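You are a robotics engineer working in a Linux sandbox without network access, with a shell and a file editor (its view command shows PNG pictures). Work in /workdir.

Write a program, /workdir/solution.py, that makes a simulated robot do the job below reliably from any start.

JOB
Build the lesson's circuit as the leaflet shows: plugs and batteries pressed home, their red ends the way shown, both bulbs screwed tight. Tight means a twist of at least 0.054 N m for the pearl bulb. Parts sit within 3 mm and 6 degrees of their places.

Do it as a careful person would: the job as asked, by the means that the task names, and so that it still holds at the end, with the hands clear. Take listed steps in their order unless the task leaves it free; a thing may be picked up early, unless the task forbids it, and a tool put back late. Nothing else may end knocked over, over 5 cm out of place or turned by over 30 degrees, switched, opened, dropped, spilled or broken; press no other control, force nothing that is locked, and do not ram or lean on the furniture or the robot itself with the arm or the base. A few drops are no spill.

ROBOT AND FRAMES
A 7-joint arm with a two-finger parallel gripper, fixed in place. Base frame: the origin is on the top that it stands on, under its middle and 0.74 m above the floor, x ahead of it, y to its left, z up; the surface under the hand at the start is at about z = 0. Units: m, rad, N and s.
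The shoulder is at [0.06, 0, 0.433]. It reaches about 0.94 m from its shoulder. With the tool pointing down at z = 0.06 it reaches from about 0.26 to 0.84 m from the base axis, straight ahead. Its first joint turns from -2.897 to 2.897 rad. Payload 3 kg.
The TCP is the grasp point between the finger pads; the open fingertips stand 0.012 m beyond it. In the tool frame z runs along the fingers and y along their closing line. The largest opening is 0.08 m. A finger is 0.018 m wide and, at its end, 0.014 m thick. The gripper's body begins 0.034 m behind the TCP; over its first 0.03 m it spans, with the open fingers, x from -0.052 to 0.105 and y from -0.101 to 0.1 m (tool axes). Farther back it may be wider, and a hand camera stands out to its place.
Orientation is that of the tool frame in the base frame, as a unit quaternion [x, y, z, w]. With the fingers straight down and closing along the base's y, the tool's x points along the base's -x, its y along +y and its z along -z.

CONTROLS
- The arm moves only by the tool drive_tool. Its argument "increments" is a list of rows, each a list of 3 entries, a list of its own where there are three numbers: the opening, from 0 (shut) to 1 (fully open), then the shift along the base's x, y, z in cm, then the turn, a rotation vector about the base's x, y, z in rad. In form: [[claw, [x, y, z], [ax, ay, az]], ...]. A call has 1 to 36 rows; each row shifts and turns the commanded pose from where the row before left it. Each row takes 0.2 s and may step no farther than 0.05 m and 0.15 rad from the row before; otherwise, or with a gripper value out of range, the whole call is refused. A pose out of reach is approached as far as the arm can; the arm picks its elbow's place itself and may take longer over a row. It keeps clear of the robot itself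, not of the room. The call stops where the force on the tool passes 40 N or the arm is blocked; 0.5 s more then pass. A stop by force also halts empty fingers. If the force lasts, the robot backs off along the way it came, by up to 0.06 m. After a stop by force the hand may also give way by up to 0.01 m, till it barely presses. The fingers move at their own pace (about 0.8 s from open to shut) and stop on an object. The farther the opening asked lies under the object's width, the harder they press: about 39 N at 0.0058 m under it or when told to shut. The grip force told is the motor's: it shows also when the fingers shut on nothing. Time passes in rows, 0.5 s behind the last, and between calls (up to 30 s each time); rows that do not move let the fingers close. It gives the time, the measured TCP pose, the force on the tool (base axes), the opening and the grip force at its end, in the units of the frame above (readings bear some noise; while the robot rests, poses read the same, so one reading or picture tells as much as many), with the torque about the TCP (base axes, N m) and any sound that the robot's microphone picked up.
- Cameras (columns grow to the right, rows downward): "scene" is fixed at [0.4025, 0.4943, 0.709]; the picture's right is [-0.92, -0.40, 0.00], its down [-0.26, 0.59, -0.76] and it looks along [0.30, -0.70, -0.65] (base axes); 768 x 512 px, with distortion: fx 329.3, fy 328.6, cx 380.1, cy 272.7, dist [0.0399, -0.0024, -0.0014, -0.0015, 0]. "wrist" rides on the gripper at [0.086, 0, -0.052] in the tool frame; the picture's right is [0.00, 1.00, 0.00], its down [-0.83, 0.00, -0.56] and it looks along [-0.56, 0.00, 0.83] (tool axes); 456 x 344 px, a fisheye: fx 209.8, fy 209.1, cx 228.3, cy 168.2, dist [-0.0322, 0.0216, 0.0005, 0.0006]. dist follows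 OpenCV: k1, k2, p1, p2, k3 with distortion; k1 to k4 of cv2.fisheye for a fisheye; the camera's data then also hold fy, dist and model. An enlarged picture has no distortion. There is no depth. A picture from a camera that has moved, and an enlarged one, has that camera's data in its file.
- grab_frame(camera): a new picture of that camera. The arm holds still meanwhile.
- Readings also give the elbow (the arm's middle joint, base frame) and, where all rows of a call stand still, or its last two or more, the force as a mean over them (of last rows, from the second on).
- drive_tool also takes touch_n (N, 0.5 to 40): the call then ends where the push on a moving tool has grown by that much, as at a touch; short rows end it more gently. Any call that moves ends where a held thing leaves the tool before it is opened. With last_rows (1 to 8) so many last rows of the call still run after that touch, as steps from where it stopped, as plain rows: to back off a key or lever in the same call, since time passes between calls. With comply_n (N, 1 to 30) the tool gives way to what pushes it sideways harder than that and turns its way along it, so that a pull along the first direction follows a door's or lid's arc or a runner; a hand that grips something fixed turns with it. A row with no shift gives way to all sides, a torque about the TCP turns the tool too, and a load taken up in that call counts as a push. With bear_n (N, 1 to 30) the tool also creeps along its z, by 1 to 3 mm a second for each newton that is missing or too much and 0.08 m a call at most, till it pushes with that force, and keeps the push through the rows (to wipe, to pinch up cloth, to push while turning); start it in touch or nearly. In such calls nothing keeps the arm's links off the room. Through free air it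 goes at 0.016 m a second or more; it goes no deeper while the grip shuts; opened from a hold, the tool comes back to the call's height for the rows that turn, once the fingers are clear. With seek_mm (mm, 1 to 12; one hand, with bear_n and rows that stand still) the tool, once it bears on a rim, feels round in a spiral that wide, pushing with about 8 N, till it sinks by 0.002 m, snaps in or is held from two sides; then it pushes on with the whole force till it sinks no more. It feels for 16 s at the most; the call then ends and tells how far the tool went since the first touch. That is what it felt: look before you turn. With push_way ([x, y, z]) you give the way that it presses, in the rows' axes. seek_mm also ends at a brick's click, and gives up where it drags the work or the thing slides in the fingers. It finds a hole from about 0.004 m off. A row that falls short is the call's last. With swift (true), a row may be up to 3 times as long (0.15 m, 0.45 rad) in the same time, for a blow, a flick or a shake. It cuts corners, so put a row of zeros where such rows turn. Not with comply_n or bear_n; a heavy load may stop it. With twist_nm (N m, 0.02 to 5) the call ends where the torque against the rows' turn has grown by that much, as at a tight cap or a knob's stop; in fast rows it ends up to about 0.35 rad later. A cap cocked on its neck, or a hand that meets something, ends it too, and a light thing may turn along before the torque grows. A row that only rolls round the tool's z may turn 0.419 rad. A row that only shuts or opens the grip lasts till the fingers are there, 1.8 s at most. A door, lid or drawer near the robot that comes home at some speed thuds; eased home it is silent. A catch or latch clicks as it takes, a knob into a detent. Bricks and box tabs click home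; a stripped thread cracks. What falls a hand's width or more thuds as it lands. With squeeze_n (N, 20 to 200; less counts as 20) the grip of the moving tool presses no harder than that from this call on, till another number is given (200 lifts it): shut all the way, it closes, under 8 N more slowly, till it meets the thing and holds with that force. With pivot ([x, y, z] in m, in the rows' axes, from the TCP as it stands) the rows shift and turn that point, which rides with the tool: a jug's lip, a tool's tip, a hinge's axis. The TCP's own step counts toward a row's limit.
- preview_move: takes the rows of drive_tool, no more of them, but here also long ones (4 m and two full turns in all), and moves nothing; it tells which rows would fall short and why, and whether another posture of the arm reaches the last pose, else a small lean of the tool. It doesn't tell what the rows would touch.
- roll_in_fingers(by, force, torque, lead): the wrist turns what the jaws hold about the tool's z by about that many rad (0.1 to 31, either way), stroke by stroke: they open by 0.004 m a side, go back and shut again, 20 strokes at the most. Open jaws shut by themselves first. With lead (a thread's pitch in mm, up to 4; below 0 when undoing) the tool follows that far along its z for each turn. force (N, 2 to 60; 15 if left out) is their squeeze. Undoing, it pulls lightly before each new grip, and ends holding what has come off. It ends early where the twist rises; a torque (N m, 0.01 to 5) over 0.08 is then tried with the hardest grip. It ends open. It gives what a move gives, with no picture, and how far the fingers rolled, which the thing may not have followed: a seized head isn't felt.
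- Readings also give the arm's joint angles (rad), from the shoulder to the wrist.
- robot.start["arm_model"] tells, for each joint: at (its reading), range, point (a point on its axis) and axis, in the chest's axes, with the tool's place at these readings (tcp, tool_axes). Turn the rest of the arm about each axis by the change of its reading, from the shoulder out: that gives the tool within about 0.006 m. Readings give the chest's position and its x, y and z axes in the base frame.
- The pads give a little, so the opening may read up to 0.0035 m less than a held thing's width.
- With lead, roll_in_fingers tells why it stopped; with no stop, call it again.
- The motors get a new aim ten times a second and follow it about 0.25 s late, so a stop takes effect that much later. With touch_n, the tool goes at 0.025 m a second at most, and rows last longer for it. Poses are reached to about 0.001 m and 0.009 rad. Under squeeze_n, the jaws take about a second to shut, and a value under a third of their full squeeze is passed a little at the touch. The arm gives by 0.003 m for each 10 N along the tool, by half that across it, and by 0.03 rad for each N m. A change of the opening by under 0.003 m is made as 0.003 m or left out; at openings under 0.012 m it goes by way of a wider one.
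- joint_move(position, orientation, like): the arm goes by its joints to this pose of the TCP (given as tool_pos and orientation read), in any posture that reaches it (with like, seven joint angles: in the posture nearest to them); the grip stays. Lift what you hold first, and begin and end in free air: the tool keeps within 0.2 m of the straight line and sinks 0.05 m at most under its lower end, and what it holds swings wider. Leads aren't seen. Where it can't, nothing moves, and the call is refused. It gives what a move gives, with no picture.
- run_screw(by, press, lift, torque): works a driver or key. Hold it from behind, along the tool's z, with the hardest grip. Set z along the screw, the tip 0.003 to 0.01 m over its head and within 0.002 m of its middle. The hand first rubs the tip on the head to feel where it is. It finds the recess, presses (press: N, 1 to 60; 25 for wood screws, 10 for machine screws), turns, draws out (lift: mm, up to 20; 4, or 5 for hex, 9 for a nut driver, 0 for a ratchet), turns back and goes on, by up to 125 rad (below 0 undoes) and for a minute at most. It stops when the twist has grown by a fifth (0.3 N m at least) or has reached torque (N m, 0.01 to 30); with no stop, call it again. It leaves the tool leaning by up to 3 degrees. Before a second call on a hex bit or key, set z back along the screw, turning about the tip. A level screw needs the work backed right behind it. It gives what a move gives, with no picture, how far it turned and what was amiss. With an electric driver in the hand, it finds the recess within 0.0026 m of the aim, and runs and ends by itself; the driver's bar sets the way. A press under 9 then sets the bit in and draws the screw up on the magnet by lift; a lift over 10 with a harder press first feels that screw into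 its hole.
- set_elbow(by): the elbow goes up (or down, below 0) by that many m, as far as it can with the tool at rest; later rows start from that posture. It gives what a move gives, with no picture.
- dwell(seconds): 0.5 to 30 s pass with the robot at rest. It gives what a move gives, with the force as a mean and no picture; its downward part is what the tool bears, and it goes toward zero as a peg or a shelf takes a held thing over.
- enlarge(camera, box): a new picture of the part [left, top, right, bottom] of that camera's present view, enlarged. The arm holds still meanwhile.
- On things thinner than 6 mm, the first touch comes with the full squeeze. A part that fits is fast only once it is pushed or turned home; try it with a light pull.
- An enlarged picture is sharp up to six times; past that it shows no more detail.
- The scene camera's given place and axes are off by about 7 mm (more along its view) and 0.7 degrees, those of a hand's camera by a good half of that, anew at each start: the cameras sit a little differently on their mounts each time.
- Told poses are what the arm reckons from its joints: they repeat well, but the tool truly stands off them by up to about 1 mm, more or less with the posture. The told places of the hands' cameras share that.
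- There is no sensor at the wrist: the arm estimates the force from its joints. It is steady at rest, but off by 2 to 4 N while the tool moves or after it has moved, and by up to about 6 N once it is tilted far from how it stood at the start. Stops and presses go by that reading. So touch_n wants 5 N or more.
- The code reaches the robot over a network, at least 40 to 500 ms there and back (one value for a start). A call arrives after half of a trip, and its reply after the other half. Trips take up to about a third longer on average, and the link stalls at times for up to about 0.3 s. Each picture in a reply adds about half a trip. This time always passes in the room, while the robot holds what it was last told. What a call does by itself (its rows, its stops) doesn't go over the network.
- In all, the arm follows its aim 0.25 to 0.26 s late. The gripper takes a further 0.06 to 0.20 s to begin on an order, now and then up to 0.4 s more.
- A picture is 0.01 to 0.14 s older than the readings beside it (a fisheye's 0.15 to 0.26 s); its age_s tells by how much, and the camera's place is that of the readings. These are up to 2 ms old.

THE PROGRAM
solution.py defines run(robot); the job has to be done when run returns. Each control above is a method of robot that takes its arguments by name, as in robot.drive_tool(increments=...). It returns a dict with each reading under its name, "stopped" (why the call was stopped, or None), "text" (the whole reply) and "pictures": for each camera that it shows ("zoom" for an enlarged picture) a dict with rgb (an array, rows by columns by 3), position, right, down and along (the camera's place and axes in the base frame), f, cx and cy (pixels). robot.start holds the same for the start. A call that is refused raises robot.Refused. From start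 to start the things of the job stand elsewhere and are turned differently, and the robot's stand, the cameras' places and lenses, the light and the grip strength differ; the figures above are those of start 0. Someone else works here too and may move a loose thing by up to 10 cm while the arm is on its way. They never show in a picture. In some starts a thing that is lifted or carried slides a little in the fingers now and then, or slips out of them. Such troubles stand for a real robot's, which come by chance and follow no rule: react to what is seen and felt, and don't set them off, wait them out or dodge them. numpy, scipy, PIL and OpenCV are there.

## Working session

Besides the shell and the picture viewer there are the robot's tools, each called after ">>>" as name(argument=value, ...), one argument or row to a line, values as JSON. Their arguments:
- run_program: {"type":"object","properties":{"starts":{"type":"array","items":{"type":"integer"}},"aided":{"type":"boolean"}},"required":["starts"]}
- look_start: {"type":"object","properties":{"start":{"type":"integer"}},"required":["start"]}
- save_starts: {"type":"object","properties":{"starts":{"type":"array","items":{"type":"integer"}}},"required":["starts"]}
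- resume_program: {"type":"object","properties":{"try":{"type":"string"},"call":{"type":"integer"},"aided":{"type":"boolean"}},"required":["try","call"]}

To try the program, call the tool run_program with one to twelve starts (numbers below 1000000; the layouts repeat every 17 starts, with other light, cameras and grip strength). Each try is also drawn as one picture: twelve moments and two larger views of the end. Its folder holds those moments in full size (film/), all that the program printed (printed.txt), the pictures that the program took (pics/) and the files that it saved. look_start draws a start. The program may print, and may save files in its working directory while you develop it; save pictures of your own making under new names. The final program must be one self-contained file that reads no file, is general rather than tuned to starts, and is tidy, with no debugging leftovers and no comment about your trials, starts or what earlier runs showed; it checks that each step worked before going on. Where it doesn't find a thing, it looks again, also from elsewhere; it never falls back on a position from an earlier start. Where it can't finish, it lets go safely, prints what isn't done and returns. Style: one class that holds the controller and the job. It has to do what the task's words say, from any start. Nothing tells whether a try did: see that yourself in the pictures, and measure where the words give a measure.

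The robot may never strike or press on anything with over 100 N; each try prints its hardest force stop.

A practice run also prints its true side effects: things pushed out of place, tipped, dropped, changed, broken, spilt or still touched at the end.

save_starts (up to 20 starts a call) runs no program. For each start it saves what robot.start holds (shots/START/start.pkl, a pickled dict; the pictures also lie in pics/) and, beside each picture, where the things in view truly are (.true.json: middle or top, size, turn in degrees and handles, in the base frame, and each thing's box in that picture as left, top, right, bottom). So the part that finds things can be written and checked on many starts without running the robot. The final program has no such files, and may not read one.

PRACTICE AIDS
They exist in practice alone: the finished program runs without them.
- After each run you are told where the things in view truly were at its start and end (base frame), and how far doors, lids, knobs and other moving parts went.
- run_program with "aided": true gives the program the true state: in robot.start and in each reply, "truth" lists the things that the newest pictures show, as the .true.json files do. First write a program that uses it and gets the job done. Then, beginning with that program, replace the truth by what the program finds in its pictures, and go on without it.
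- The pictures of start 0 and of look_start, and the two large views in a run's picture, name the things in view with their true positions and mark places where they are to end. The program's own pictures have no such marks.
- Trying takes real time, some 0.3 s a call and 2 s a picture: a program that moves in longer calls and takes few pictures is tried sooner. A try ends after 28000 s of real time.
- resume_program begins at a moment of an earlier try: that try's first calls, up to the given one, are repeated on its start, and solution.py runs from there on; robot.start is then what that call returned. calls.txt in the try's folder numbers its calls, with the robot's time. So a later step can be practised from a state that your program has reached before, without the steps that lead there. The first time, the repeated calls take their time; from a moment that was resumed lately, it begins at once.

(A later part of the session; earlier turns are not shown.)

```bash
cd /workdir && cat src/d_motion.py
```

```text
# ---------------------------------------------------------------- the robot and its job

TRAVEL_FLOOR, HOVER = 0.08, 0.135
LIFT, SHOVE, STRIDE = 0.03, 0.06, 2.5 * MM
ELBOW_ROOM = 0.155  # How far a socket should be from the trunk's axis.
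SWERVE = 53  # How far a pushed board turns, in rad, by the length of the push times its distance from the middle.
STRAY = 0.042  # How far a board may be slid from where it stood.
PLAY = 3.5 * MM
ARM_GAP = 0.015
USUAL_STRAIN = 0.8
TIGHT = 0.08
SURE = 2.5
PATIENCE = 30
ZONES = [(-0.34, 0), (0.34, 0), (0, -0.05), (-0.36, -0.22), (0.36, -0.22), (-0.38, 0.2), (0.38, 0.2), (0, -0.25),
         (-0.58, 0), (0.58, 0)]


class Setback(Exception):
    """A step did not work out."""


class CircuitBuilder:
    """Finds the parts, plans each one's way to its place on the panel and puts it there."""

    def __init__(self, robot):
        self.robot = robot
        self.random = np.random.default_rng(0)
        self.heard, self.at_rest = '', True
        self.note(robot.start)
        self.aim, self.claw = self.tool, 1.0
        self.lens = robot.start['pictures']['wrist']
        self.mount = inverse(self.tool) @ camera_pose(self.lens)
        self.scene_eye = robot.start['pictures']['scene']['position']
        self.gain, self.fix = 1 / 255, np.eye(4)
        self.panel = self.leaflet = self.held = self.in_hand = None
        self.boards, self.parts, self.clutter, self.way_out = [], [], [], []
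        self.bare_spots, self.attempts = [], []
        self.last_seen = None
        self.surveyed, self.fumbles, self.boldness, self.patience = False, 0, 0.0, PATIENCE
        self.places = [SimpleNamespace(step=step, kind=kind, pose=flat(x * MM, y * MM, kind.home))
                       for step, items in enumerate(LESSON) for kind, (x, y) in items]

    # ------------------------------------------------------------ talking to the robot

    def call(self, control, **arguments):
        try:
            reply = getattr(self.robot, control)(**arguments)
        except self.robot.Refused as refusal:
            raise Setback(f'{control} was refused: {refusal}') from None
        if 'tool_pos' in reply:
            self.note(reply)
        self.at_rest = control in ('dwell', 'enlarge')
        return reply

    def note(self, reply):
        self.tool = pose(reply['tool_pos'], Rotation.from_quat(reply['orientation']).as_matrix())
        self.joints = np.array(reply['joint angles'])
        self.gap, self.force = reply['finger_gap'], np.array(reply['force'])
        self.heard += str(reply.get('heard') or '')

    def rows(self, waypoints, step):
        rows = []
        for start, end in zip([self.aim, *waypoints], waypoints):
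            change = difference(end, start)
            count = int(np.ceil(max(1, np.linalg.norm(change[:3]) / step, np.linalg.norm(change[3:]) / 0.1)))
            rows += [[self.claw, (change[:3] * 100 / count).tolist(), (change[3:] / count).tolist()]] * count
        return rows

    def drive(self, waypoints, step=0.02, **options):
        """Straight lines through the poses; whether the tool got to the last one without a stop."""
        rows = self.rows(waypoints, step)
        for first in range(0, len(rows), 36):
            reply = self.call('drive_tool', increments=rows[first:first + 36], **options)
            stopped = reply['stopped'] or 'short by' in reply['text']
            if stopped:
                break
        self.aim = self.tool if stopped else waypoints[-1]
        self.check_grip(reply)
        return not stopped

    def shift(self, by, **options):
        return self.drive([moved(self.aim, by)], **options)

    def settle(self, waypoints):
        """Goes through the poses, and takes out what the readings then show the tool to be off by."""
        arrived = self.drive(waypoints)
        error = difference(waypoints[-1], self.tool)
        if not arrived or np.linalg.norm(error[:3]) > 5 * MM or np.linalg.norm(error[3:]) > 0.05:
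            self.aim = self.tool
            raise Setback('the hand did not get where it was sent')
        if np.linalg.norm(error[:3]) > 0.7 * MM or np.linalg.norm(error[3:]) > 0.012:
            self.drive([nudged(self.aim, error)])

    def set_opening(self, opening, **options):
        self.claw = float(np.clip(opening / FULL_OPENING, 0, 1))
        self.drive([self.aim], **options)

    def check_grip(self, reply):
        if self.held and (self.gap < 5 * MM or 'left the tool' in str(reply['stopped'])):
            part, self.held = self.held, None
            self.lose(part, (self.tool @ self.in_hand)[:3, 3], 'slipped out of the fingers')

    # ------------------------------------------------------------ moving through free air

    def furniture(self, margin=0.0):
        boxes = STAND + [(pose(self.scene_eye), np.full(3, 0.05))]
        if self.leaflet is not None:
            boxes += placed(self.panel.origin, SURROUNDINGS) + placed(self.leaflet, LEAFLET_BOXES)
        return [(T, half + margin) for T, half in boxes]

    def things(self, *without):
        """The boxes of the boards and of the parts that lie or sit somewhere."""
        return [box for thing in self.boards + self.parts if all(thing is not other for other in (self.held, *without))
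                for box in placed(thing.pose, thing.kind.boxes)]

    def room(self, *without):
        """Everything that is known to be in the way, as stacked boxes."""
        table = span((-2000, 2000), (-2000, 2000), (-100, 0))
        return stacked([table] + self.furniture(2.5 * MM) + self.things(*without) + self.clutter)

    def air(self):
        """The same for free travel: a floor covers all that is low, and the leaflet too until it is found."""
        floor = 0.3 if self.leaflet is None else TRAVEL_FLOOR
        return stacked([span((-2000, 2000), (-2000, 2000), (-100, floor / MM))] + self.furniture())

    def carried(self):
        boxes = HAND_BODY + fingers(self.gap)
        return boxes + placed(self.in_hand, self.held.kind.boxes) if self.held else boxes

    def air_gaps(self, joints, air):
        return np.minimum(arm_gaps(joints, air), box_gaps(link_frames(joints)[:, 7], self.carried(), air).min(1))

    def route(self, goal):
        """Postures from here to the goal, with clear straight joint moves between them."""
        air = self.air()
        nodes = [self.joints, goal]
        needed = min(0.02, self.air_gaps(np.array(nodes), air).min() - 2 * MM)
        for end in nodes[:2]:
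            tool = link_frames(end)[7]
            outward = unit((tool[:3, 3] - SHOULDER) * [1, 1, 0])
            for shift in (0.06 * Z, 0.14 * Z, 0.08 * (Z + outward), 0.08 * (Z - outward)):
                nodes.append(nearest_posture(moved(tool, shift), end))
            nodes.append(np.array([np.arctan2(outward[1], outward[0]), -0.3, 0, 2.3, 0, 1.1, end[6]]))
        nodes = [joints for joints in nodes if joints is not None]
        for extra in (0, 30, 80):
            for _ in range(extra):
                mix = nodes[0] + (goal - nodes[0]) * self.random.random() + self.random.normal(0, 0.4, 7)
                nodes.append(np.clip(mix, *JOINT_RANGE.T))
            nodes = nodes[:2] + [q for q, gap in zip(nodes[2:], self.air_gaps(np.array(nodes), air)[2:]) if gap > needed]
            queue, reached = [(0.0, 0.0, (0,))], set()
            while queue:
                _, length, path = heapq.heappop(queue)
                here = nodes[path[-1]]
                if path[-1] in reached:
                    continue
                if len(path) > 1:
                    before = nodes[path[-2]]
                    samples = np.linspace(before, here, 3 + int(np.linalg.norm(here - before) / 0.04))
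                    if self.air_gaps(samples, air).min() < needed:
                        continue
                if path[-1] == 1:
                    return [nodes[k] for k in path[1:]]
                reached.add(path[-1])
                for k, node in enumerate(nodes):
                    if k not in reached:
                        further = length + 0.3 + np.linalg.norm(node - here)
                        heapq.heappush(queue, (further + np.linalg.norm(goal - node), further, path + (k,)))
        raise Setback('there is no clear way for the arm')

    def swing(self, goal, splits=4):
        """One straight joint move; if it is long or the robot refuses it, its halves."""
        start, tool = self.joints, link_frames(goal)[7]
        if np.abs(goal - start).max() < 1.5 or not splits:
            try:
                reply = self.call('joint_move', position=tool[:3, 3].tolist(), like=goal.tolist(),
                                  orientation=Rotation.from_matrix(tool[:3, :3]).as_quat().tolist())
            except Setback:
                if not splits:
                    raise
            else:
                self.aim = self.tool if reply['stopped'] else tool
                self.check_grip(reply)
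                if reply['stopped']:
                    raise Setback('a move was stopped: ' + reply['stopped'])
                return
        self.swing((start + goal) / 2, splits - 1)
        self.swing(goal, splits - 1)

    def travel(self, goal):
        self.withdraw()
        for joints in self.route(goal):
            self.swing(joints)

    def descend(self, tool, way):
        """Takes the hand along a planned way to just above the tool's pose."""
        self.travel(way.joints)
        self.way_out = [moved(tool, shift) for shift in way.up]
        self.settle([moved(tool, shift) for shift in way.down])

    def withdraw(self):
        """Back up into free air along the way that the hand came down."""
        for _ in range(3):
            ahead = [T for T in self.way_out if T[2, 3] > self.tool[2, 3] + MM]
            if not ahead or self.drive(ahead, step=0.015):
                break
        self.way_out = []

    def best_posture(self, tool, room, needed):
        """The easiest clear posture for the tool's pose, with its cost; (None, inf) if there is none."""
        found = postures(tool)
        costs = strain(found) + 0.02 * ((found - self.joints) ** 2).sum(1)
        order = np.argsort(costs)
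        for some, tolerance in ((order[:6], 1.0), (order, np.inf)):
            if len(some):
                gaps = arm_gaps(found[some], room)
                totals = np.where(gaps > needed, costs[some] + 3 * np.exp((needed - gaps) / 0.008), np.inf)
                if totals.min() < costs[some[0]] + tolerance:
                    return found[some[np.argmin(totals)]], totals.min()
        return None, np.inf
```

```bash
cd /workdir && cat src/e_looking.py
```

```text
    # ------------------------------------------------------------ looking

    def look(self, point, radius):
        """An enlarged view from the hand's camera of a ball round the point."""
        if not self.at_rest:
            self.call('dwell', seconds=0.5)
        local = apply(inverse(self.tool @ self.mount @ self.fix), point)
        size = np.array(self.lens['rgb'].shape[1::-1])
        half = np.minimum(self.lens['f'] * np.arctan2(radius, np.linalg.norm(local)), size / 2)
        middle = np.clip(lens_pixels(self.lens, local)[0], half, size - half)
        box = np.r_[middle - half, middle + half].round().astype(int).tolist()
        picture = self.call('enlarge', camera='wrist', box=box)['pictures']['zoom']
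        return as_view(picture, self.gain, self.fix, placed(self.tool, HAND_BODY + fingers(self.gap)))

    def blinds(self, *without):
        """The boxes that may hide a thing from the camera."""
        boxes = self.things(*without) + self.furniture()
        if self.held and all(self.held is not other for other in without):
            boxes += placed(self.tool @ self.in_hand, self.held.kind.boxes)
        return [(T, np.maximum(half - 1.5 * MM, MM)) for T, half in boxes]

    def view_from(self, point, radius, distance, slant, others=(), heading=None):
        """Takes the camera to a place that suits the distance and slant asked, away from the other views, and looks."""
        count = 4000
        lean = Rotation.from_rotvec(self.random.normal(0, 0.28, (count, 3)) * [1, 1, 0])
        axes = (lean * Rotation.from_rotvec(self.random.uniform(-np.pi, np.pi, (count, 1)) * Z)).as_matrix() @ DOWNWARD
        leeway = max(0.0, 28 * DEG - np.arctan2(radius, distance)) * self.random.uniform(-1, 1, (2, count))
        rays = unit(np.column_stack([-np.tan(18 * DEG + leeway[0]), np.tan(leeway[1]), np.ones(count)]))
        rays = np.einsum('nij,nj->ni', axes, rays)
        stretch = 1 + self.random.random(count) ** 3
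        places = point - (distance * stretch)[:, None] * rays - axes @ self.mount[:3, 3]
        costs = (np.abs(np.arccos(-rays[:, 2]) / DEG - slant) / 8) ** 2 + 4 * (stretch - 1) + lean.magnitude()
        costs += 2 * np.linalg.norm(places - self.tool[:3, 3], axis=1)
        costs += 0.3 * Rotation.from_matrix(axes @ self.tool[:3, :3].T).magnitude()
        for other in others:
            costs += np.maximum(50 - np.arccos(rays @ unit(point - other.eye[:3, 3])) / DEG, 0) / 5
        if heading is not None:
            costs += 3 * (1 - axes[:, :, 0] @ heading)
        wrists = places - 0.207 * axes[:, :, 2] - SHOULDER
        costs[(np.linalg.norm(wrists, axis=1) > 0.78) | (places[:, 2] < HOVER)] = np.inf
        air, blinds, options = self.air(), stacked(self.blinds()), []
        probes = point + 0.3 * radius * np.array([X, -X, Y, -Y, 0 * Z])
        probes[:, 2] = np.maximum(point[2] - 0.01, ground(probes, self.boards) + 5 * MM)
        for k in np.argsort(costs)[:np.isfinite(costs).sum()]:
            tool = pose(places[k], axes[k])
            if box_gaps([tool], self.carried(), air).min() > 0.02:
                joints, effort = self.best_posture(tool, air, 0.025)
                if joints is not None:
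                    covered = hidden(probes, (tool @ self.mount)[:3, 3], *blinds).mean()
                    options.append((costs[k] + effort + 5 * covered, joints))
            if len(options) == 25:
                break
        if not options:
            raise Setback('there is no place to look from')
        self.travel(min(options, key=lambda option: option[0])[1])
        return self.look(point, radius)

    def find_panel(self):
        """Looks down on the table from high up, in one direction after another, till the panel shows."""
        self.leaflet = None
        self.shift((0.42 - self.aim[2, 3]) * Z, step=0.045)
        for reach, bearing in itertools.product((0.44, 0.55), (0.1, -0.5, 0.7, -1.1, 1.3)):
            tool = spun(Z, bearing) @ pose((reach, 0, 0.42), turn(Y, 10 * DEG) @ DOWNWARD)
            joints, _ = self.best_posture(tool, self.air(), ARM_GAP)
            if joints is None:
                continue
            self.travel(joints)
            view = self.look(apply(spun(Z, bearing), (reach - 0.06, 0, PANEL_TOP)), 0.24)
            T = spot_panel(view)
            if T is not None:
                white = from_above(view, T, (0.14, 0.06), PANEL_TOP)[0].reshape(-1, 3)
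                self.gain = 0.7 / 255 / np.median(white, 0)
                self.panel = SimpleNamespace(kind=PANEL, pose=T, origin=T)
                self.boards = [self.panel]
                return
        raise Setback('the panel was not found')

    def calibrate(self):
        """Views of the panel from all round give its pose and the camera's true place on the hand."""
        middle = apply(self.panel.pose, PANEL_TOP * Z)
        views = [self.view_from(middle, radius, distance, slant, heading=self.panel.pose[:3, :3] @ turn(Z, side * DEG) @ X)
                 for radius, distance, slant, side in ((0.17, 0.33, 8, -90), (0.13, 0.2, 28, -90), (0.13, 0.2, 25, 0),
                                                       (0.17, 0.3, 25, 60), (0.13, 0.2, 25, 180), (0.17, 0.3, 25, 140))]
        told = views[0].eye
        found = fit(PANEL.shape, self.panel.pose, views, (8, 6, 5, 4, 3, 2, 1, 0.7, 0.5),
                    (1, 1, 0.2 * MM, 0.0003, 0.0003, 1), blinds=self.blinds(self.panel), calibrate=True)
        if agreement(found) < 0.5:
            raise Setback('the views of the panel do not agree')
        self.panel.pose, self.fix = found[0], self.fix @ inverse(told) @ views[0].eye

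    def find_racks(self):
        """Finds the rack on either side of the panel; the one that shows bulb holes more clearly is the lamp rack."""
        sides, views = [], []
        for x, y in ZONES[:2]:
            zone = self.panel.pose @ flat(x, y, RACK_TOP)
            for radius, slant in ((0.23, 0), (0.28, 20), (0.32, 30)):
                view = self.view_from(zone[:3, 3], radius, 0.42, slant)
                outlines = sorted(spot_racks(view, zone), key=lambda T: np.linalg.norm(T[:3, 3] - zone[:3, 3]))
                if outlines:
                    sides.append([max((fit(rack.shape, outlines[0] @ spun(Z, yaw), [view], (4, 3, 2, 1, 0.7), RESTING)
                                       for yaw in (0, np.pi)), key=merit) for rack in RACKS])
                    break
            views.append((zone, view))
        sides.sort(key=lambda fits: merit(fits[1]) - merit(fits[0]))
        self.boards += [SimpleNamespace(kind=RACKS[k], pose=fits[k][0], origin=fits[k][0]) for k, fits in enumerate(sides)]
        return [self.chart(zone, view) for zone, view in views]

    def chart(self, zone, view):
        """A map of what stands out in a view; what is bulky there counts as clutter."""
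        mask, bulky, points = strangers(view, zone, (0.26, 0.28), self.boards, self.furniture(0.012))
        for row, column in np.argwhere(ndimage.uniform_filter(bulky * 1.0, 9)[4::9, 4::9] > 0.5) * 9 + 4:
            cell = pose((*points[row, column, :2], 0.012), zone[:3, :3])
            if all(np.linalg.norm(cell[:3, 3] - other[:3, 3]) > 0.015 for other, _ in self.clutter):
                self.clutter.append((cell, np.array([0.009, 0.009, 0.012])))
        return SimpleNamespace(view=view, mask=mask, points=points)

    def survey(self):
        self.find_panel()
        view = self.view_from(apply(self.panel.pose, (0, 0.14, 0)), 0.36, 0.45, 10)
        self.leaflet = spot_leaflet(view, self.panel.pose)
        self.calibrate()
        self.leaflet = spot_leaflet(self.view_from(apply(self.leaflet, (0, 0, 0.02)), 0.28, 0.36, 10), self.panel.pose)
        self.search(KINDS, self.find_racks(), thorough=False)
        self.surveyed = True

    def missing(self, kind, sureness=0.0):
        known = sum(part.kind is kind and part.conviction > sureness for part in self.parts)
        return sum(place.kind is kind for place in self.places) > known

    def search(self, kinds, charts=(), thorough=True):
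        """Inspects whatever stands out on the table, zone by zone, till these kinds of part are all accounted for."""
        zones = [self.panel.pose @ flat(x, y, RACK_TOP) for x, y in ZONES]
        if self.last_seen is not None:
            zones.sort(key=lambda zone: np.linalg.norm(zone[:2, 3] - self.last_seen[:2]))
            zones.insert(0, pose((*self.last_seen[:2], RACK_TOP), self.panel.pose[:3, :3]))
        visits = [(zone, 5, 0.45) for zone in zones[len(charts):]]
        visits += [(zone, 35, 0.25) for zone in zones if thorough]
        charts, tried, least = list(charts), [], 0.45
        while any(self.missing(kind, SURE) for kind in kinds):
            shares = [(point, 0.0) for point in tried] + [(point, 0.4) for point in self.bare_spots]
            leads = [likeliest(chart, self.parts, self.boards, shares) for chart in charts]
            score, point = max(leads, key=lambda lead: lead[0], default=(0, None))
            if score > least:
                tried.append(point)
                if not self.inspect(point):
                    self.bare_spots.append(point)
            elif visits and any(self.missing(kind) for kind in kinds):
                zone, slant, least = visits.pop(0)
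                charts.append(self.chart(zone, self.view_from(zone[:3, 3], 0.2, 0.36, slant)))
            else:
                return

    def close_views(self, point):
        first = self.view_from(point, 0.06, 0.22, 28)
        return [first, self.view_from(point, 0.06, 0.22, 28, [first])]

    def inspect(self, point):
        """Close views of a spot, twice where in doubt. A part that lies there becomes known; one too many is forgotten."""
        part, taken = None, [other.pose[:3, 3] for other in self.parts]
        for _ in range(2):
            point = np.r_[point[:2], ground(point, self.boards) + 0.012]
            found = identify(self.close_views(point), point, self.boards, self.blinds(), taken)
            part = max(filter(None, (part, found)), key=lambda each: each.conviction, default=None)
            if not part or part.conviction > SURE:
                break
            point = part.pose[:3, 3]
        if part:
            surplus = not self.missing(part.kind)
            self.parts.append(part)
            if surplus:
                self.forget(min(self.loose(part.kind), key=lambda other: other.conviction))
        return part

    def follow(self, part, point):
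        """Looks how a part has come to rest near the point."""
        self.forget(part)
        self.last_seen = point
        self.inspect(point)

    def standing_at(self, place, views):
        """The part that the views show at a place on the panel, the right way round, or None."""
        kind, home = place.kind, self.panel.pose @ place.pose
        found = max((fit(kind.shape, moved(home, share * kind.rim * Z), views, (3, 2, 1.2, 0.8, 0.5),
                         (2 * MM, 2 * MM, 4 * MM, 0.05, 0.05, 0.05), blinds=self.blinds(self.occupant(place)))
                     for share in (0, 0.35, 0.7)), key=merit)
        off = difference(found[0], home)
        if (agreement(found) > 0.45 and painted(kind, found[0], views) > 0.5 and np.hypot(*off[:2]) < 2.5 * MM
                and -2.5 * MM < off[2] < kind.rim - 2 * MM and abs(off[5]) < 5 * DEG):
            return new_part(kind, moved(home, off[2] * Z), np.inf, place)
        return None

    def look_again(self, places):
        """Finds the parts that the places need; one that was lost may stand at its place, or have moved with its board."""
        if self.last_seen is not None and any(self.missing(place.kind) for place in places):
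            for board in self.boards:
                if ground(self.last_seen, [board]):
                    self.refind(board)
            for place in places:
                point = (self.panel.pose @ place.pose)[:3, 3]
                if self.missing(place.kind) and not self.occupant(place) and np.hypot(*(point - self.last_seen)[:2]) < 0.03:
                    self.parts += filter(None, [self.standing_at(place, self.close_views(point))])
        self.search([place.kind for place in places if self.missing(place.kind)])
        self.last_seen = None

    def forget(self, part):
        self.parts = [other for other in self.parts if other is not part]

    def lose(self, part, point, why):
        self.forget(part)
        self.last_seen = point
        if part.conviction < SURE:
            self.bare_spots.append(point)
        raise Setback(f'the {part.kind.name} {why}')

    def confirm(self, part):
        """Checks from where the hand hovers that the part is still there, and sharpens its pose."""
        view = self.look(part.pose[:3, 3], 0.05)
        across, upward = (MM, 2 * MM) if part.place else (3 * MM, 0.3 * MM)
        found = fit(part.kind.shape, part.pose, [view], (3, 2, 1.2, 0.8, 0.5), (across, across, upward, 0.01, 0.01, 0.1),
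                    blinds=self.blinds(part))
        if agreement(found) < 0.42 or np.linalg.norm(found[0][:3, 3] - part.pose[:3, 3]) > 6 * MM:
            self.lose(part, part.pose[:3, 3], 'is not where it was')
        part.pose = found[0]

    def sight_held(self):
        """Measures how the part lies in the fingers.

        Its kind lists slips across the view, in depth and in lean. A wider one counts only where it fits clearly better.
        """
        kind, expected = self.held.kind, self.tool @ self.in_hand
        view = self.look(expected[:3, 3], 0.045)
        ray, closing = unit(expected[:3, 3] - view.eye[:3, 3]), self.tool[:3, 1]
        axes = np.column_stack([unit(np.cross(closing, ray)), closing, unit(ray - closing * (ray @ closing))])

        def refine(slip, start):
            slack = np.array([slip[0] * MM, 0.7 * MM, slip[1] * MM, 0.02, slip[2], 0.02])
            step = np.r_[axes @ (slack[:3] * (start[0], 0, start[1])), closing * slack[4] * start[2]]
            return fit(kind.shape, nudged(expected, step), [view], (2, 1.2, 0.8, 0.5, 0.4), slack, axes)

        found = refine(kind.slips[0], (0, 0, 0))
        for slip in kind.slips[1:]:
            if agreement(found) < 0.85:
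                other = max((refine(slip, start) for start in itertools.product((-2, 0, 2), repeat=3)), key=merit)
                found = other if agreement(other) > agreement(found) + 0.15 else found
        if agreement(found) > 0.35:
            self.in_hand = inverse(self.tool) @ found[0]

    def sight_board(self, board, point):
        """The board's pose as the camera sees it from here."""
        view = self.look(point, 0.075)
        slack = (0.7 * MM, 0.7 * MM, 0.5 * MM, 0.002, 0.002, 0.004)
        found = fit(board.kind.shape, board.pose, [view], (3, 2, 1.2, 0.8, 0.5, 0.4), slack, blinds=self.blinds(board))
        if agreement(found) > 0.35:
            return found[0]
        if self.refind(board):
            raise Setback('a board has moved')
        raise Setback('the holes are not to be seen')

    def riders(self, board):
        return [part for part in self.parts if part is not self.held and ground(part.pose[:3, 3], [board])]

    def refind(self, board):
        """Looks at a whole board from above; whether it has moved. What is on it has then moved with it."""
        view = self.view_from(apply(board.pose, board.kind.top * Z), 0.26, 0.42, 5)
        blinds = self.furniture() + (placed(self.tool @ self.in_hand, self.held.kind.boxes) if self.held else [])

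        def refine(x, y):
            return fit(board.kind.shape, board.pose @ flat(x, y, 0), [view], (12, 8, 5, 3, 2, 1), RESTING, blinds=blinds)

        found = here = refine(0, 0)
        if agreement(here) < 0.5:
            steps = np.arange(-0.1, 0.11, 0.025)
            found = max((refine(x, y) for x in steps for y in steps), key=merit)
        if agreement(found) < 0.45 or np.abs(difference(found[0], board.pose) * [1, 1, 0, 0, 0, 0.15]).max() < 2.5 * MM:
            return False
        level = flat(*found[0][:2, 3], 0, np.arctan2(found[0][1, 0], found[0][0, 0]))
        for part in self.riders(board):
            part.pose = level @ inverse(board.pose) @ part.pose
        board.pose = level
        return True
```

```bash
cd /workdir && cat src/f_planning.py
```

```text
    # ------------------------------------------------------------ planning grips

    def spots(self, part, place):
        """Where the part may be set down: at its place, in a rack's free holes, or lying on a free patch."""
        kind, here, spots = part.kind, (self.tool if part is self.held else part.pose)[:3, 3], []
        goals = ('home', 'entry') if place else ('patch',) if part is self.held else ('rack', 'patch')

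        def add(role, board, T, rim, cost, tips=()):
            alike = [T @ turned for turned in kind.alike]
            cost += 0 if role in ('home', 'entry') else 3 * np.linalg.norm(T[:3, 3] - here)
            poses = alike + [moved(each @ spun(X, tip * DEG), 3 * MM * Z) for each in alike for tip in tips]
            spots.append(SimpleNamespace(role=role, board=board, poses=np.array(poses), resting=len(alike), rest=T, rim=rim,
                                         cost=cost, final=role in goals))

        if place and kind is not BULB:
            add('home', self.panel, self.panel.pose @ place.pose, kind.rim, 0.0)
        if place and kind.entry:
            add('entry', self.panel, moved(self.panel.pose @ place.pose, kind.entry * Z), kind.rim - kind.entry, 2.0)
        others = np.array([other.pose[:2, 3] for other in self.parts if other is not self.held] + [(9, 9)])
        for rack in self.boards[1:]:
            holes = rack.kind.bulb_holes if kind is BULB else rack.kind.cradles if kind is BATTERY else rack.kind.sockets
            for (x, y), yaw in itertools.product(holes, (0, np.pi)[:1 + (len(kind.alike) == 1)]):
                T = rack.pose @ flat(x * MM, y * MM, RACK_TOP + kind.rests[-1][2] * MM, yaw)
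                if np.linalg.norm(others - T[:2, 3], axis=1).min() > 0.036:
                    add('rack', rack, T, kind.rim, 0.6)
        axis, angle, height = kind.rests[0]
        lying = Rotation.align_vectors([turn(Y, angle * DEG) @ Z], [axis])[0].as_matrix()
        plug_sides = (0, np.pi) if len(kind.alike) == 1 else (0,)
        for point, yaw, side in itertools.product(self.free_patches(here), np.arange(8) * np.pi / 4, plug_sides):
            T = pose(point + (height + 1) * MM * Z, turn(Z, yaw) @ lying) @ spun(X, side)
            add('patch', None, T, 0.0, 1.6, (-20, 20) if len(kind.alike) < 3 else ())
        return spots

    def free_patches(self, near):
        """A few points on the table or a rack with much room round them, the first ones near the given point."""
        x, y = np.meshgrid(np.arange(-0.45, 0.46, 0.015), np.arange(-0.21, 0.13, 0.015))
        points = apply(self.panel.pose, np.column_stack([x.ravel(), y.ravel(), 0 * x.ravel()]))
        rim = 0.035 * np.array([X, -X, Y, -Y])
        heights = ground(points[:, None] + rim, self.boards)
        points[:, 2] = heights[:, 0]
        frames, halves = self.room()
        gaps = point_gaps(points + 0.012 * Z, frames, halves)
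        gaps[frames[:, 2, 3] + halves[:, 2] < points[:, 2:] + MM] = 1
        scores = np.minimum(gaps.min(1), 0.08) - 0.2 * np.abs(np.hypot(*points[:, :2].T) - 0.5) + points[:, 2]
        scores[(np.ptp(heights, axis=1) > 0) | (points[:, 2] > RACK_TOP) | (gaps.min(1) < 0.035)] = -np.inf
        patches = []
        for pull in (0.25, 0.25, 0.1, 0, 0, 0):
            if np.isfinite(scores.max()):
                patches.append(points[np.argmax(scores - pull * np.linalg.norm(points - near, axis=1))])
                scores[np.linalg.norm(points - patches[-1], axis=1) < 0.09] = -np.inf
        return patches

    def tightness(self, tools, opening, room, leniency=0.0):
        """A cost for each tool pose that grows as the hand comes close to something; infinite where it would touch."""
        near = point_gaps(tools[:, :3, 3].mean(0), *room) < 0.22
        gaps = box_gaps(tools, fingers(opening) + HAND_BODY, (room[0][near], room[1][near]), 0.015)
        tips, rest = gaps[:, :2].min(1) + leniency - 0.5 * MM, gaps[:, 2:].min(1) + leniency - 2 * MM
        least = np.minimum(tips, rest)
        costs = 2 * np.exp(-tips / (1.5 * MM)) + 3 * np.exp(-rest / (3 * MM)) + 4 * (least < 0)
        return np.where(least > -MM, costs, np.inf)

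    def misgivings(self, tools):
        """A cost for each tool pose that is like those tried since the last part got home."""
        return sum(4 * np.exp(-10 * (((tools - T) * [1, 1, 1, 20]) ** 2).sum((-2, -1))) for T in self.attempts)

    def way_up(self, tool, width, room, load=(), may_slide=False):
        """A clear way between a tool pose and free air: its cost, the shifts down and up, and the posture at its top.

        A load that lies under an edge is slid out from there first.
        """
        def clear(shifts, boxes, needed):
            return box_gaps([moved(tool, shift) for shift in shifts], boxes, room).min() > needed

        def postures_along(shifts):
            path = [lowest]
            for shift in shifts:
                joints = nearest_posture(moved(tool, shift), path[-1])
                if joints is None or np.abs(joints - path[-1]).max() > 0.45:
                    return None
                path.append(joints)
            return np.array(path) if arm_gaps(np.array(path), room).min() > ARM_GAP else None

        lowest, cost = self.best_posture(tool, room, ARM_GAP)
        hand, outward = HAND_BODY + fingers(width + 2 * PLAY), unit((tool[:3, 3] - SHOULDER) * [1, 1, 0])
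        rise = max(HOVER - tool[2, 3] - LIFT, 0.01)
        slides = [0 * Z] + [reach * turn(Z, k * np.pi / 6) @ X for reach in (0.02, 0.035) for k in range(12) if may_slide]
        for slant in () if lowest is None else (Z, Z + 0.7 * outward, Z - 0.4 * outward, Z + 1.5 * outward):
            shifts = np.array([LIFT * Z / 2] + [LIFT * Z + rise * slant * share for share in (0, 0.3, 0.65, 1)])
            path = postures_along(shifts) if clear(shifts[1:], hand, 2 * MM) else None
            for slide in () if path is None else slides:
                level = [3 * MM * Z + slide * share for share in (0.3, 0.65, 1)]
                if load and not clear(shifts[1:] + slide, load, 2 * MM):
                    continue
                if slide.any() and not (clear([*level, *shifts + slide], hand, MM) and clear([level[-1], shifts[0] + slide], load, 0)):
                    continue
                cost += max(strain(path).max() - strain(lowest), 0) + np.linalg.norm(slant - Z) + 2 * slide.any()
                up = [level[0] * Z, level[-1]] if slide.any() else []
                return SimpleNamespace(cost=cost, joints=path[-1], down=shifts[[-1, 1]], up=[*up, *shifts[[1, -1]] + slide])
        return SimpleNamespace(cost=np.inf)

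    def cheapest_chain(self, part, spots, families):
        """The best chain of grips from the first spot to a final one: its cost and its links, or None.

        Every grip at every spot starts with a hopeful cost. Those on the best chain are then checked, first for the hand
        and then for the arm, until the best chain holds only checked ones.
        """
        room = self.room(part)
        tools = np.concatenate([family.tools for family in families])
        widths = np.concatenate([np.full(len(family.tools), family.width) for family in families])
        for spot in spots:
            tilt = np.arccos(np.clip(-spot.poses[:, 2, :3] @ tools[:, :3, 2].T, -1, 1)) / DEG
            spot.costs = np.where(tilt < 62, (tilt / (22 if spot.role == 'home' else 44)) ** 2, np.inf) + USUAL_STRAIN
            spot.costs += np.concatenate([family.costs for family in families]) / 2
            spot.costs += self.misgivings(spot.poses[:, None] @ tools)
            spot.screened, spot.ways = False, {}
        if spots[0].role == 'hand':
            spots[0].costs = np.where(np.arange(len(tools)) == 0, 0, np.inf)[None]
            spots[0].screened, spots[0].ways = True, {(0, 0): None}
        final = np.array([spot.final for spot in spots])
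        put = np.array([spot.costs.min(0) + spot.cost for spot in spots])
        take = np.array([spot.costs[:spot.resting].min(0) for spot in spots])
        while True:
            rest = np.where(final, 0, np.inf)
            for _ in range(4):
                onward = (put + rest[:, None]).min(0)
                rest = np.where(final, 0, (take + onward).min(1))
            if not np.isfinite(rest[0]):
                return None
            chain, here = [], 0
            while not final[here]:
                grip = np.argmin(take[here] + onward)
                there = np.argmin(put[:, grip] + rest)
                chain += [(here, spots[here].costs[:spots[here].resting, grip].argmin(), grip),
                          (there, spots[there].costs[:, grip].argmin(), grip)]
                here = there
            doubtful = [(spots[n].screened, n, k, grip) for n, k, grip in chain if (k, grip) not in spots[n].ways]
            if not doubtful:
                return rest[0], [SimpleNamespace(spot=spots[n], pose=spots[n].poses[k], tool=spots[n].poses[k] @ tools[grip],
                                                 width=widths[grip], way=spots[n].ways[k, grip]) for n, k, grip in chain]
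            screened, n, k, grip = min(doubtful, key=lambda entry: entry[0])
            spot = spots[n]
            if screened:
                load = placed(inverse(tools[grip]), part.kind.boxes)
                spot.ways[k, grip] = self.way_up(spot.poses[k] @ tools[grip], widths[grip], room, load, spot.role == 'start')
                spot.costs[k, grip] += max(spot.ways[k, grip].cost - USUAL_STRAIN, 0)
            else:
                for width in set(widths):
                    rows, columns = np.nonzero(np.isfinite(spot.costs) & (widths == width))
                    if len(rows):
                        spot.costs[rows, columns] += self.tightness(spot.poses[rows] @ tools[columns], width + 2 * PLAY, room,
                                                                    self.boldness * (spot.role == 'start'))
                spot.screened = True
            put[n], take[n] = spot.costs.min(0) + spot.cost, spot.costs[:spot.resting].min(0)

    def start_spot(self, part, role):
        poses = np.array([part.pose @ turned for turned in part.kind.alike])
        return SimpleNamespace(role=role, poses=poses, resting=len(poses), cost=np.inf, final=False)

    def plan(self, part, place):
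        """How to take the part, from where it lies or from the fingers, to its place; with no place, to a free spot."""
        if part is self.held:
            grip = SimpleNamespace(width=self.gap, tools=inverse(self.in_hand)[None], costs=np.zeros(1))
            return self.cheapest_chain(part, [self.start_spot(part, 'hand')] + self.spots(part, place), [grip] + part.kind.grips)
        return self.cheapest_chain(part, [self.start_spot(part, 'start')] + self.spots(part, place), part.kind.grips)

    def blockers(self, part):
        """The loose parts round a part, the nearest first, if it could be taken without them."""
        def distance(other):
            return np.linalg.norm(other.pose[:3, 3] - part.pose[:3, 3])

        known = self.parts
        near = [other for other in sorted(known, key=distance)[1:] if not other.place and distance(other) < 0.15]
        self.parts = [other for other in known if all(other is not neighbour for neighbour in near)]
        helps = near and self.plan(part, None)
        self.parts = known
        return near if helps else []

    def plan_fastening(self, part):
        """The best way to bring the hand onto a part that stands at its place."""
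        room, family = self.room(part), part.kind.fastening
        turns = part.kind.alike[:18:2] if part.kind is BULB else [np.eye(4)]
        tools = part.pose @ np.array([turned @ tool for turned in turns for tool in family.tools])
        costs = self.tightness(tools, family.width + 2 * PLAY, room) + np.tile(family.costs, len(turns)) + self.misgivings(tools)
        ways = [(self.way_up(tools[k], family.width, room), k) for k in np.nonzero(np.isfinite(costs))[0]]
        way, k = min(ways, key=lambda option: option[0].cost + costs[option[1]], default=(None, None))
        if way is None or not np.isfinite(way.cost):
            raise Setback(f'the hand cannot get at the {part.kind.name}')
        return SimpleNamespace(tool=tools[k], width=family.width, way=way)

    def plan_push(self, frame, length, pushed, riders=()):
        """A way for the shut fingers to push a thing, and what rides on it, along the frame's x from its origin; or None."""
        before, after = self.room(), self.room(pushed, *riders)
        tools, push = frame @ PUSHES.tools, length * frame[:3, 0]
        costs = self.tightness(tools, 0, before)
        for share in np.linspace(0.2, 1, 5):
            free = np.isfinite(costs)
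            if free.any():
                costs[free] = np.maximum(costs[free], self.tightness(pose(share * push) @ tools[free], 0, after))
        costs += PUSHES.costs + self.misgivings(tools)
        for k in np.argsort(costs)[:min(np.isfinite(costs).sum(), 6)]:
            down, up = self.way_up(tools[k], -2 * PLAY, before), self.way_up(moved(tools[k], push), 0, after)
            if np.isfinite(down.cost + up.cost):
                return SimpleNamespace(cost=costs[k], tool=tools[k], push=push, way=down, way_out=up, pushed=pushed)
        return None

    def plan_shove(self, part):
        """A push that slides a part along the ground to where it can be gripped, or None."""
        room, start, moves = self.room(part), part.pose, []
        level = ground(start[:3, 3], self.boards)
        corners = np.vstack([solid.points for solid in part.kind.shape.solids]) @ start[:3, :3].T
        for heading in np.arange(0, 360, 5) * DEG:
            frame = flat(*start[:2, 3], level, heading)
            slid = [moved(start, length * frame[:3, 0] + 3 * MM * Z) for length in np.linspace(0.01, SHOVE, 6)]
            if box_gaps(slid, part.kind.boxes, room).min() > -MM and ground(slid[-1][:3, 3], self.boards) == level:
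                moves.append(self.plan_push(frame @ pose((corners @ frame[:3, 0]).min() * X), SHOVE, part))
        for move in sorted(filter(None, moves), key=lambda move: move.cost):
            part.pose = moved(start, move.push)
            helps = self.plan(part, None)
            part.pose = start
            if helps:
                return move
        return None

    def plan_slide(self, board, handles, worth, least):
        """The push at one of a board's handles that does the most for the worth of its pose; None if none adds the least."""
        riders, options = self.riders(board), []
        room, enough = self.room(board, *riders), worth(board.pose) + least
        for handle, length in itertools.product(handles, np.arange(0.01, 0.05, 0.004)):
            end = board.pose @ handle @ flat(length, 0, 0, SWERVE * length * inverse(handle)[1, 3]) @ inverse(handle)
            if (np.linalg.norm(end[:2, 3] - board.origin[:2, 3]) < STRAY and worth(end) > enough
                    and box_gaps([moved(end, 6 * MM * Z)], board.kind.boxes[:1], room).min() > 2 * MM):
                options.append((worth(end) - 0.1 * length, board.pose @ handle, length + 4 * MM))
        options.sort(key=lambda option: -option[0])
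        moves = (self.plan_push(frame, length, board, riders) for _, frame, length in options)
        return min(itertools.islice(filter(None, moves), 8), key=lambda move: round(move.cost), default=None)

    def plan_elbow_room(self):
        """A push on a battery holder that slides the panel back, if an open place is too close to the trunk; or None."""
        def worth(T):
            return min(ELBOW_ROOM, *(np.hypot(*((T @ place.pose)[:3, 3] - SHOULDER)[:2]) for place in self.open_places()))

        return self.plan_slide(self.panel, POSTS, worth, 6 * MM)

    def plan_widening(self, part):
        """A push that slides a board away from a part that lies close beside it, or None."""
        for board in self.boards[::-1]:
            def worth(T, slab=board.kind.boxes[:1]):
                return box_gaps([part.pose], part.kind.boxes, stacked(placed(T, slab)), 0.04).min()

            beside = worth(board.pose) < 0.02 and not ground(part.pose[:3, 3], [board])
            move = beside and self.plan_slide(board, board.kind.handles, worth, 0.016)
            if move:
                return move
        return None
```

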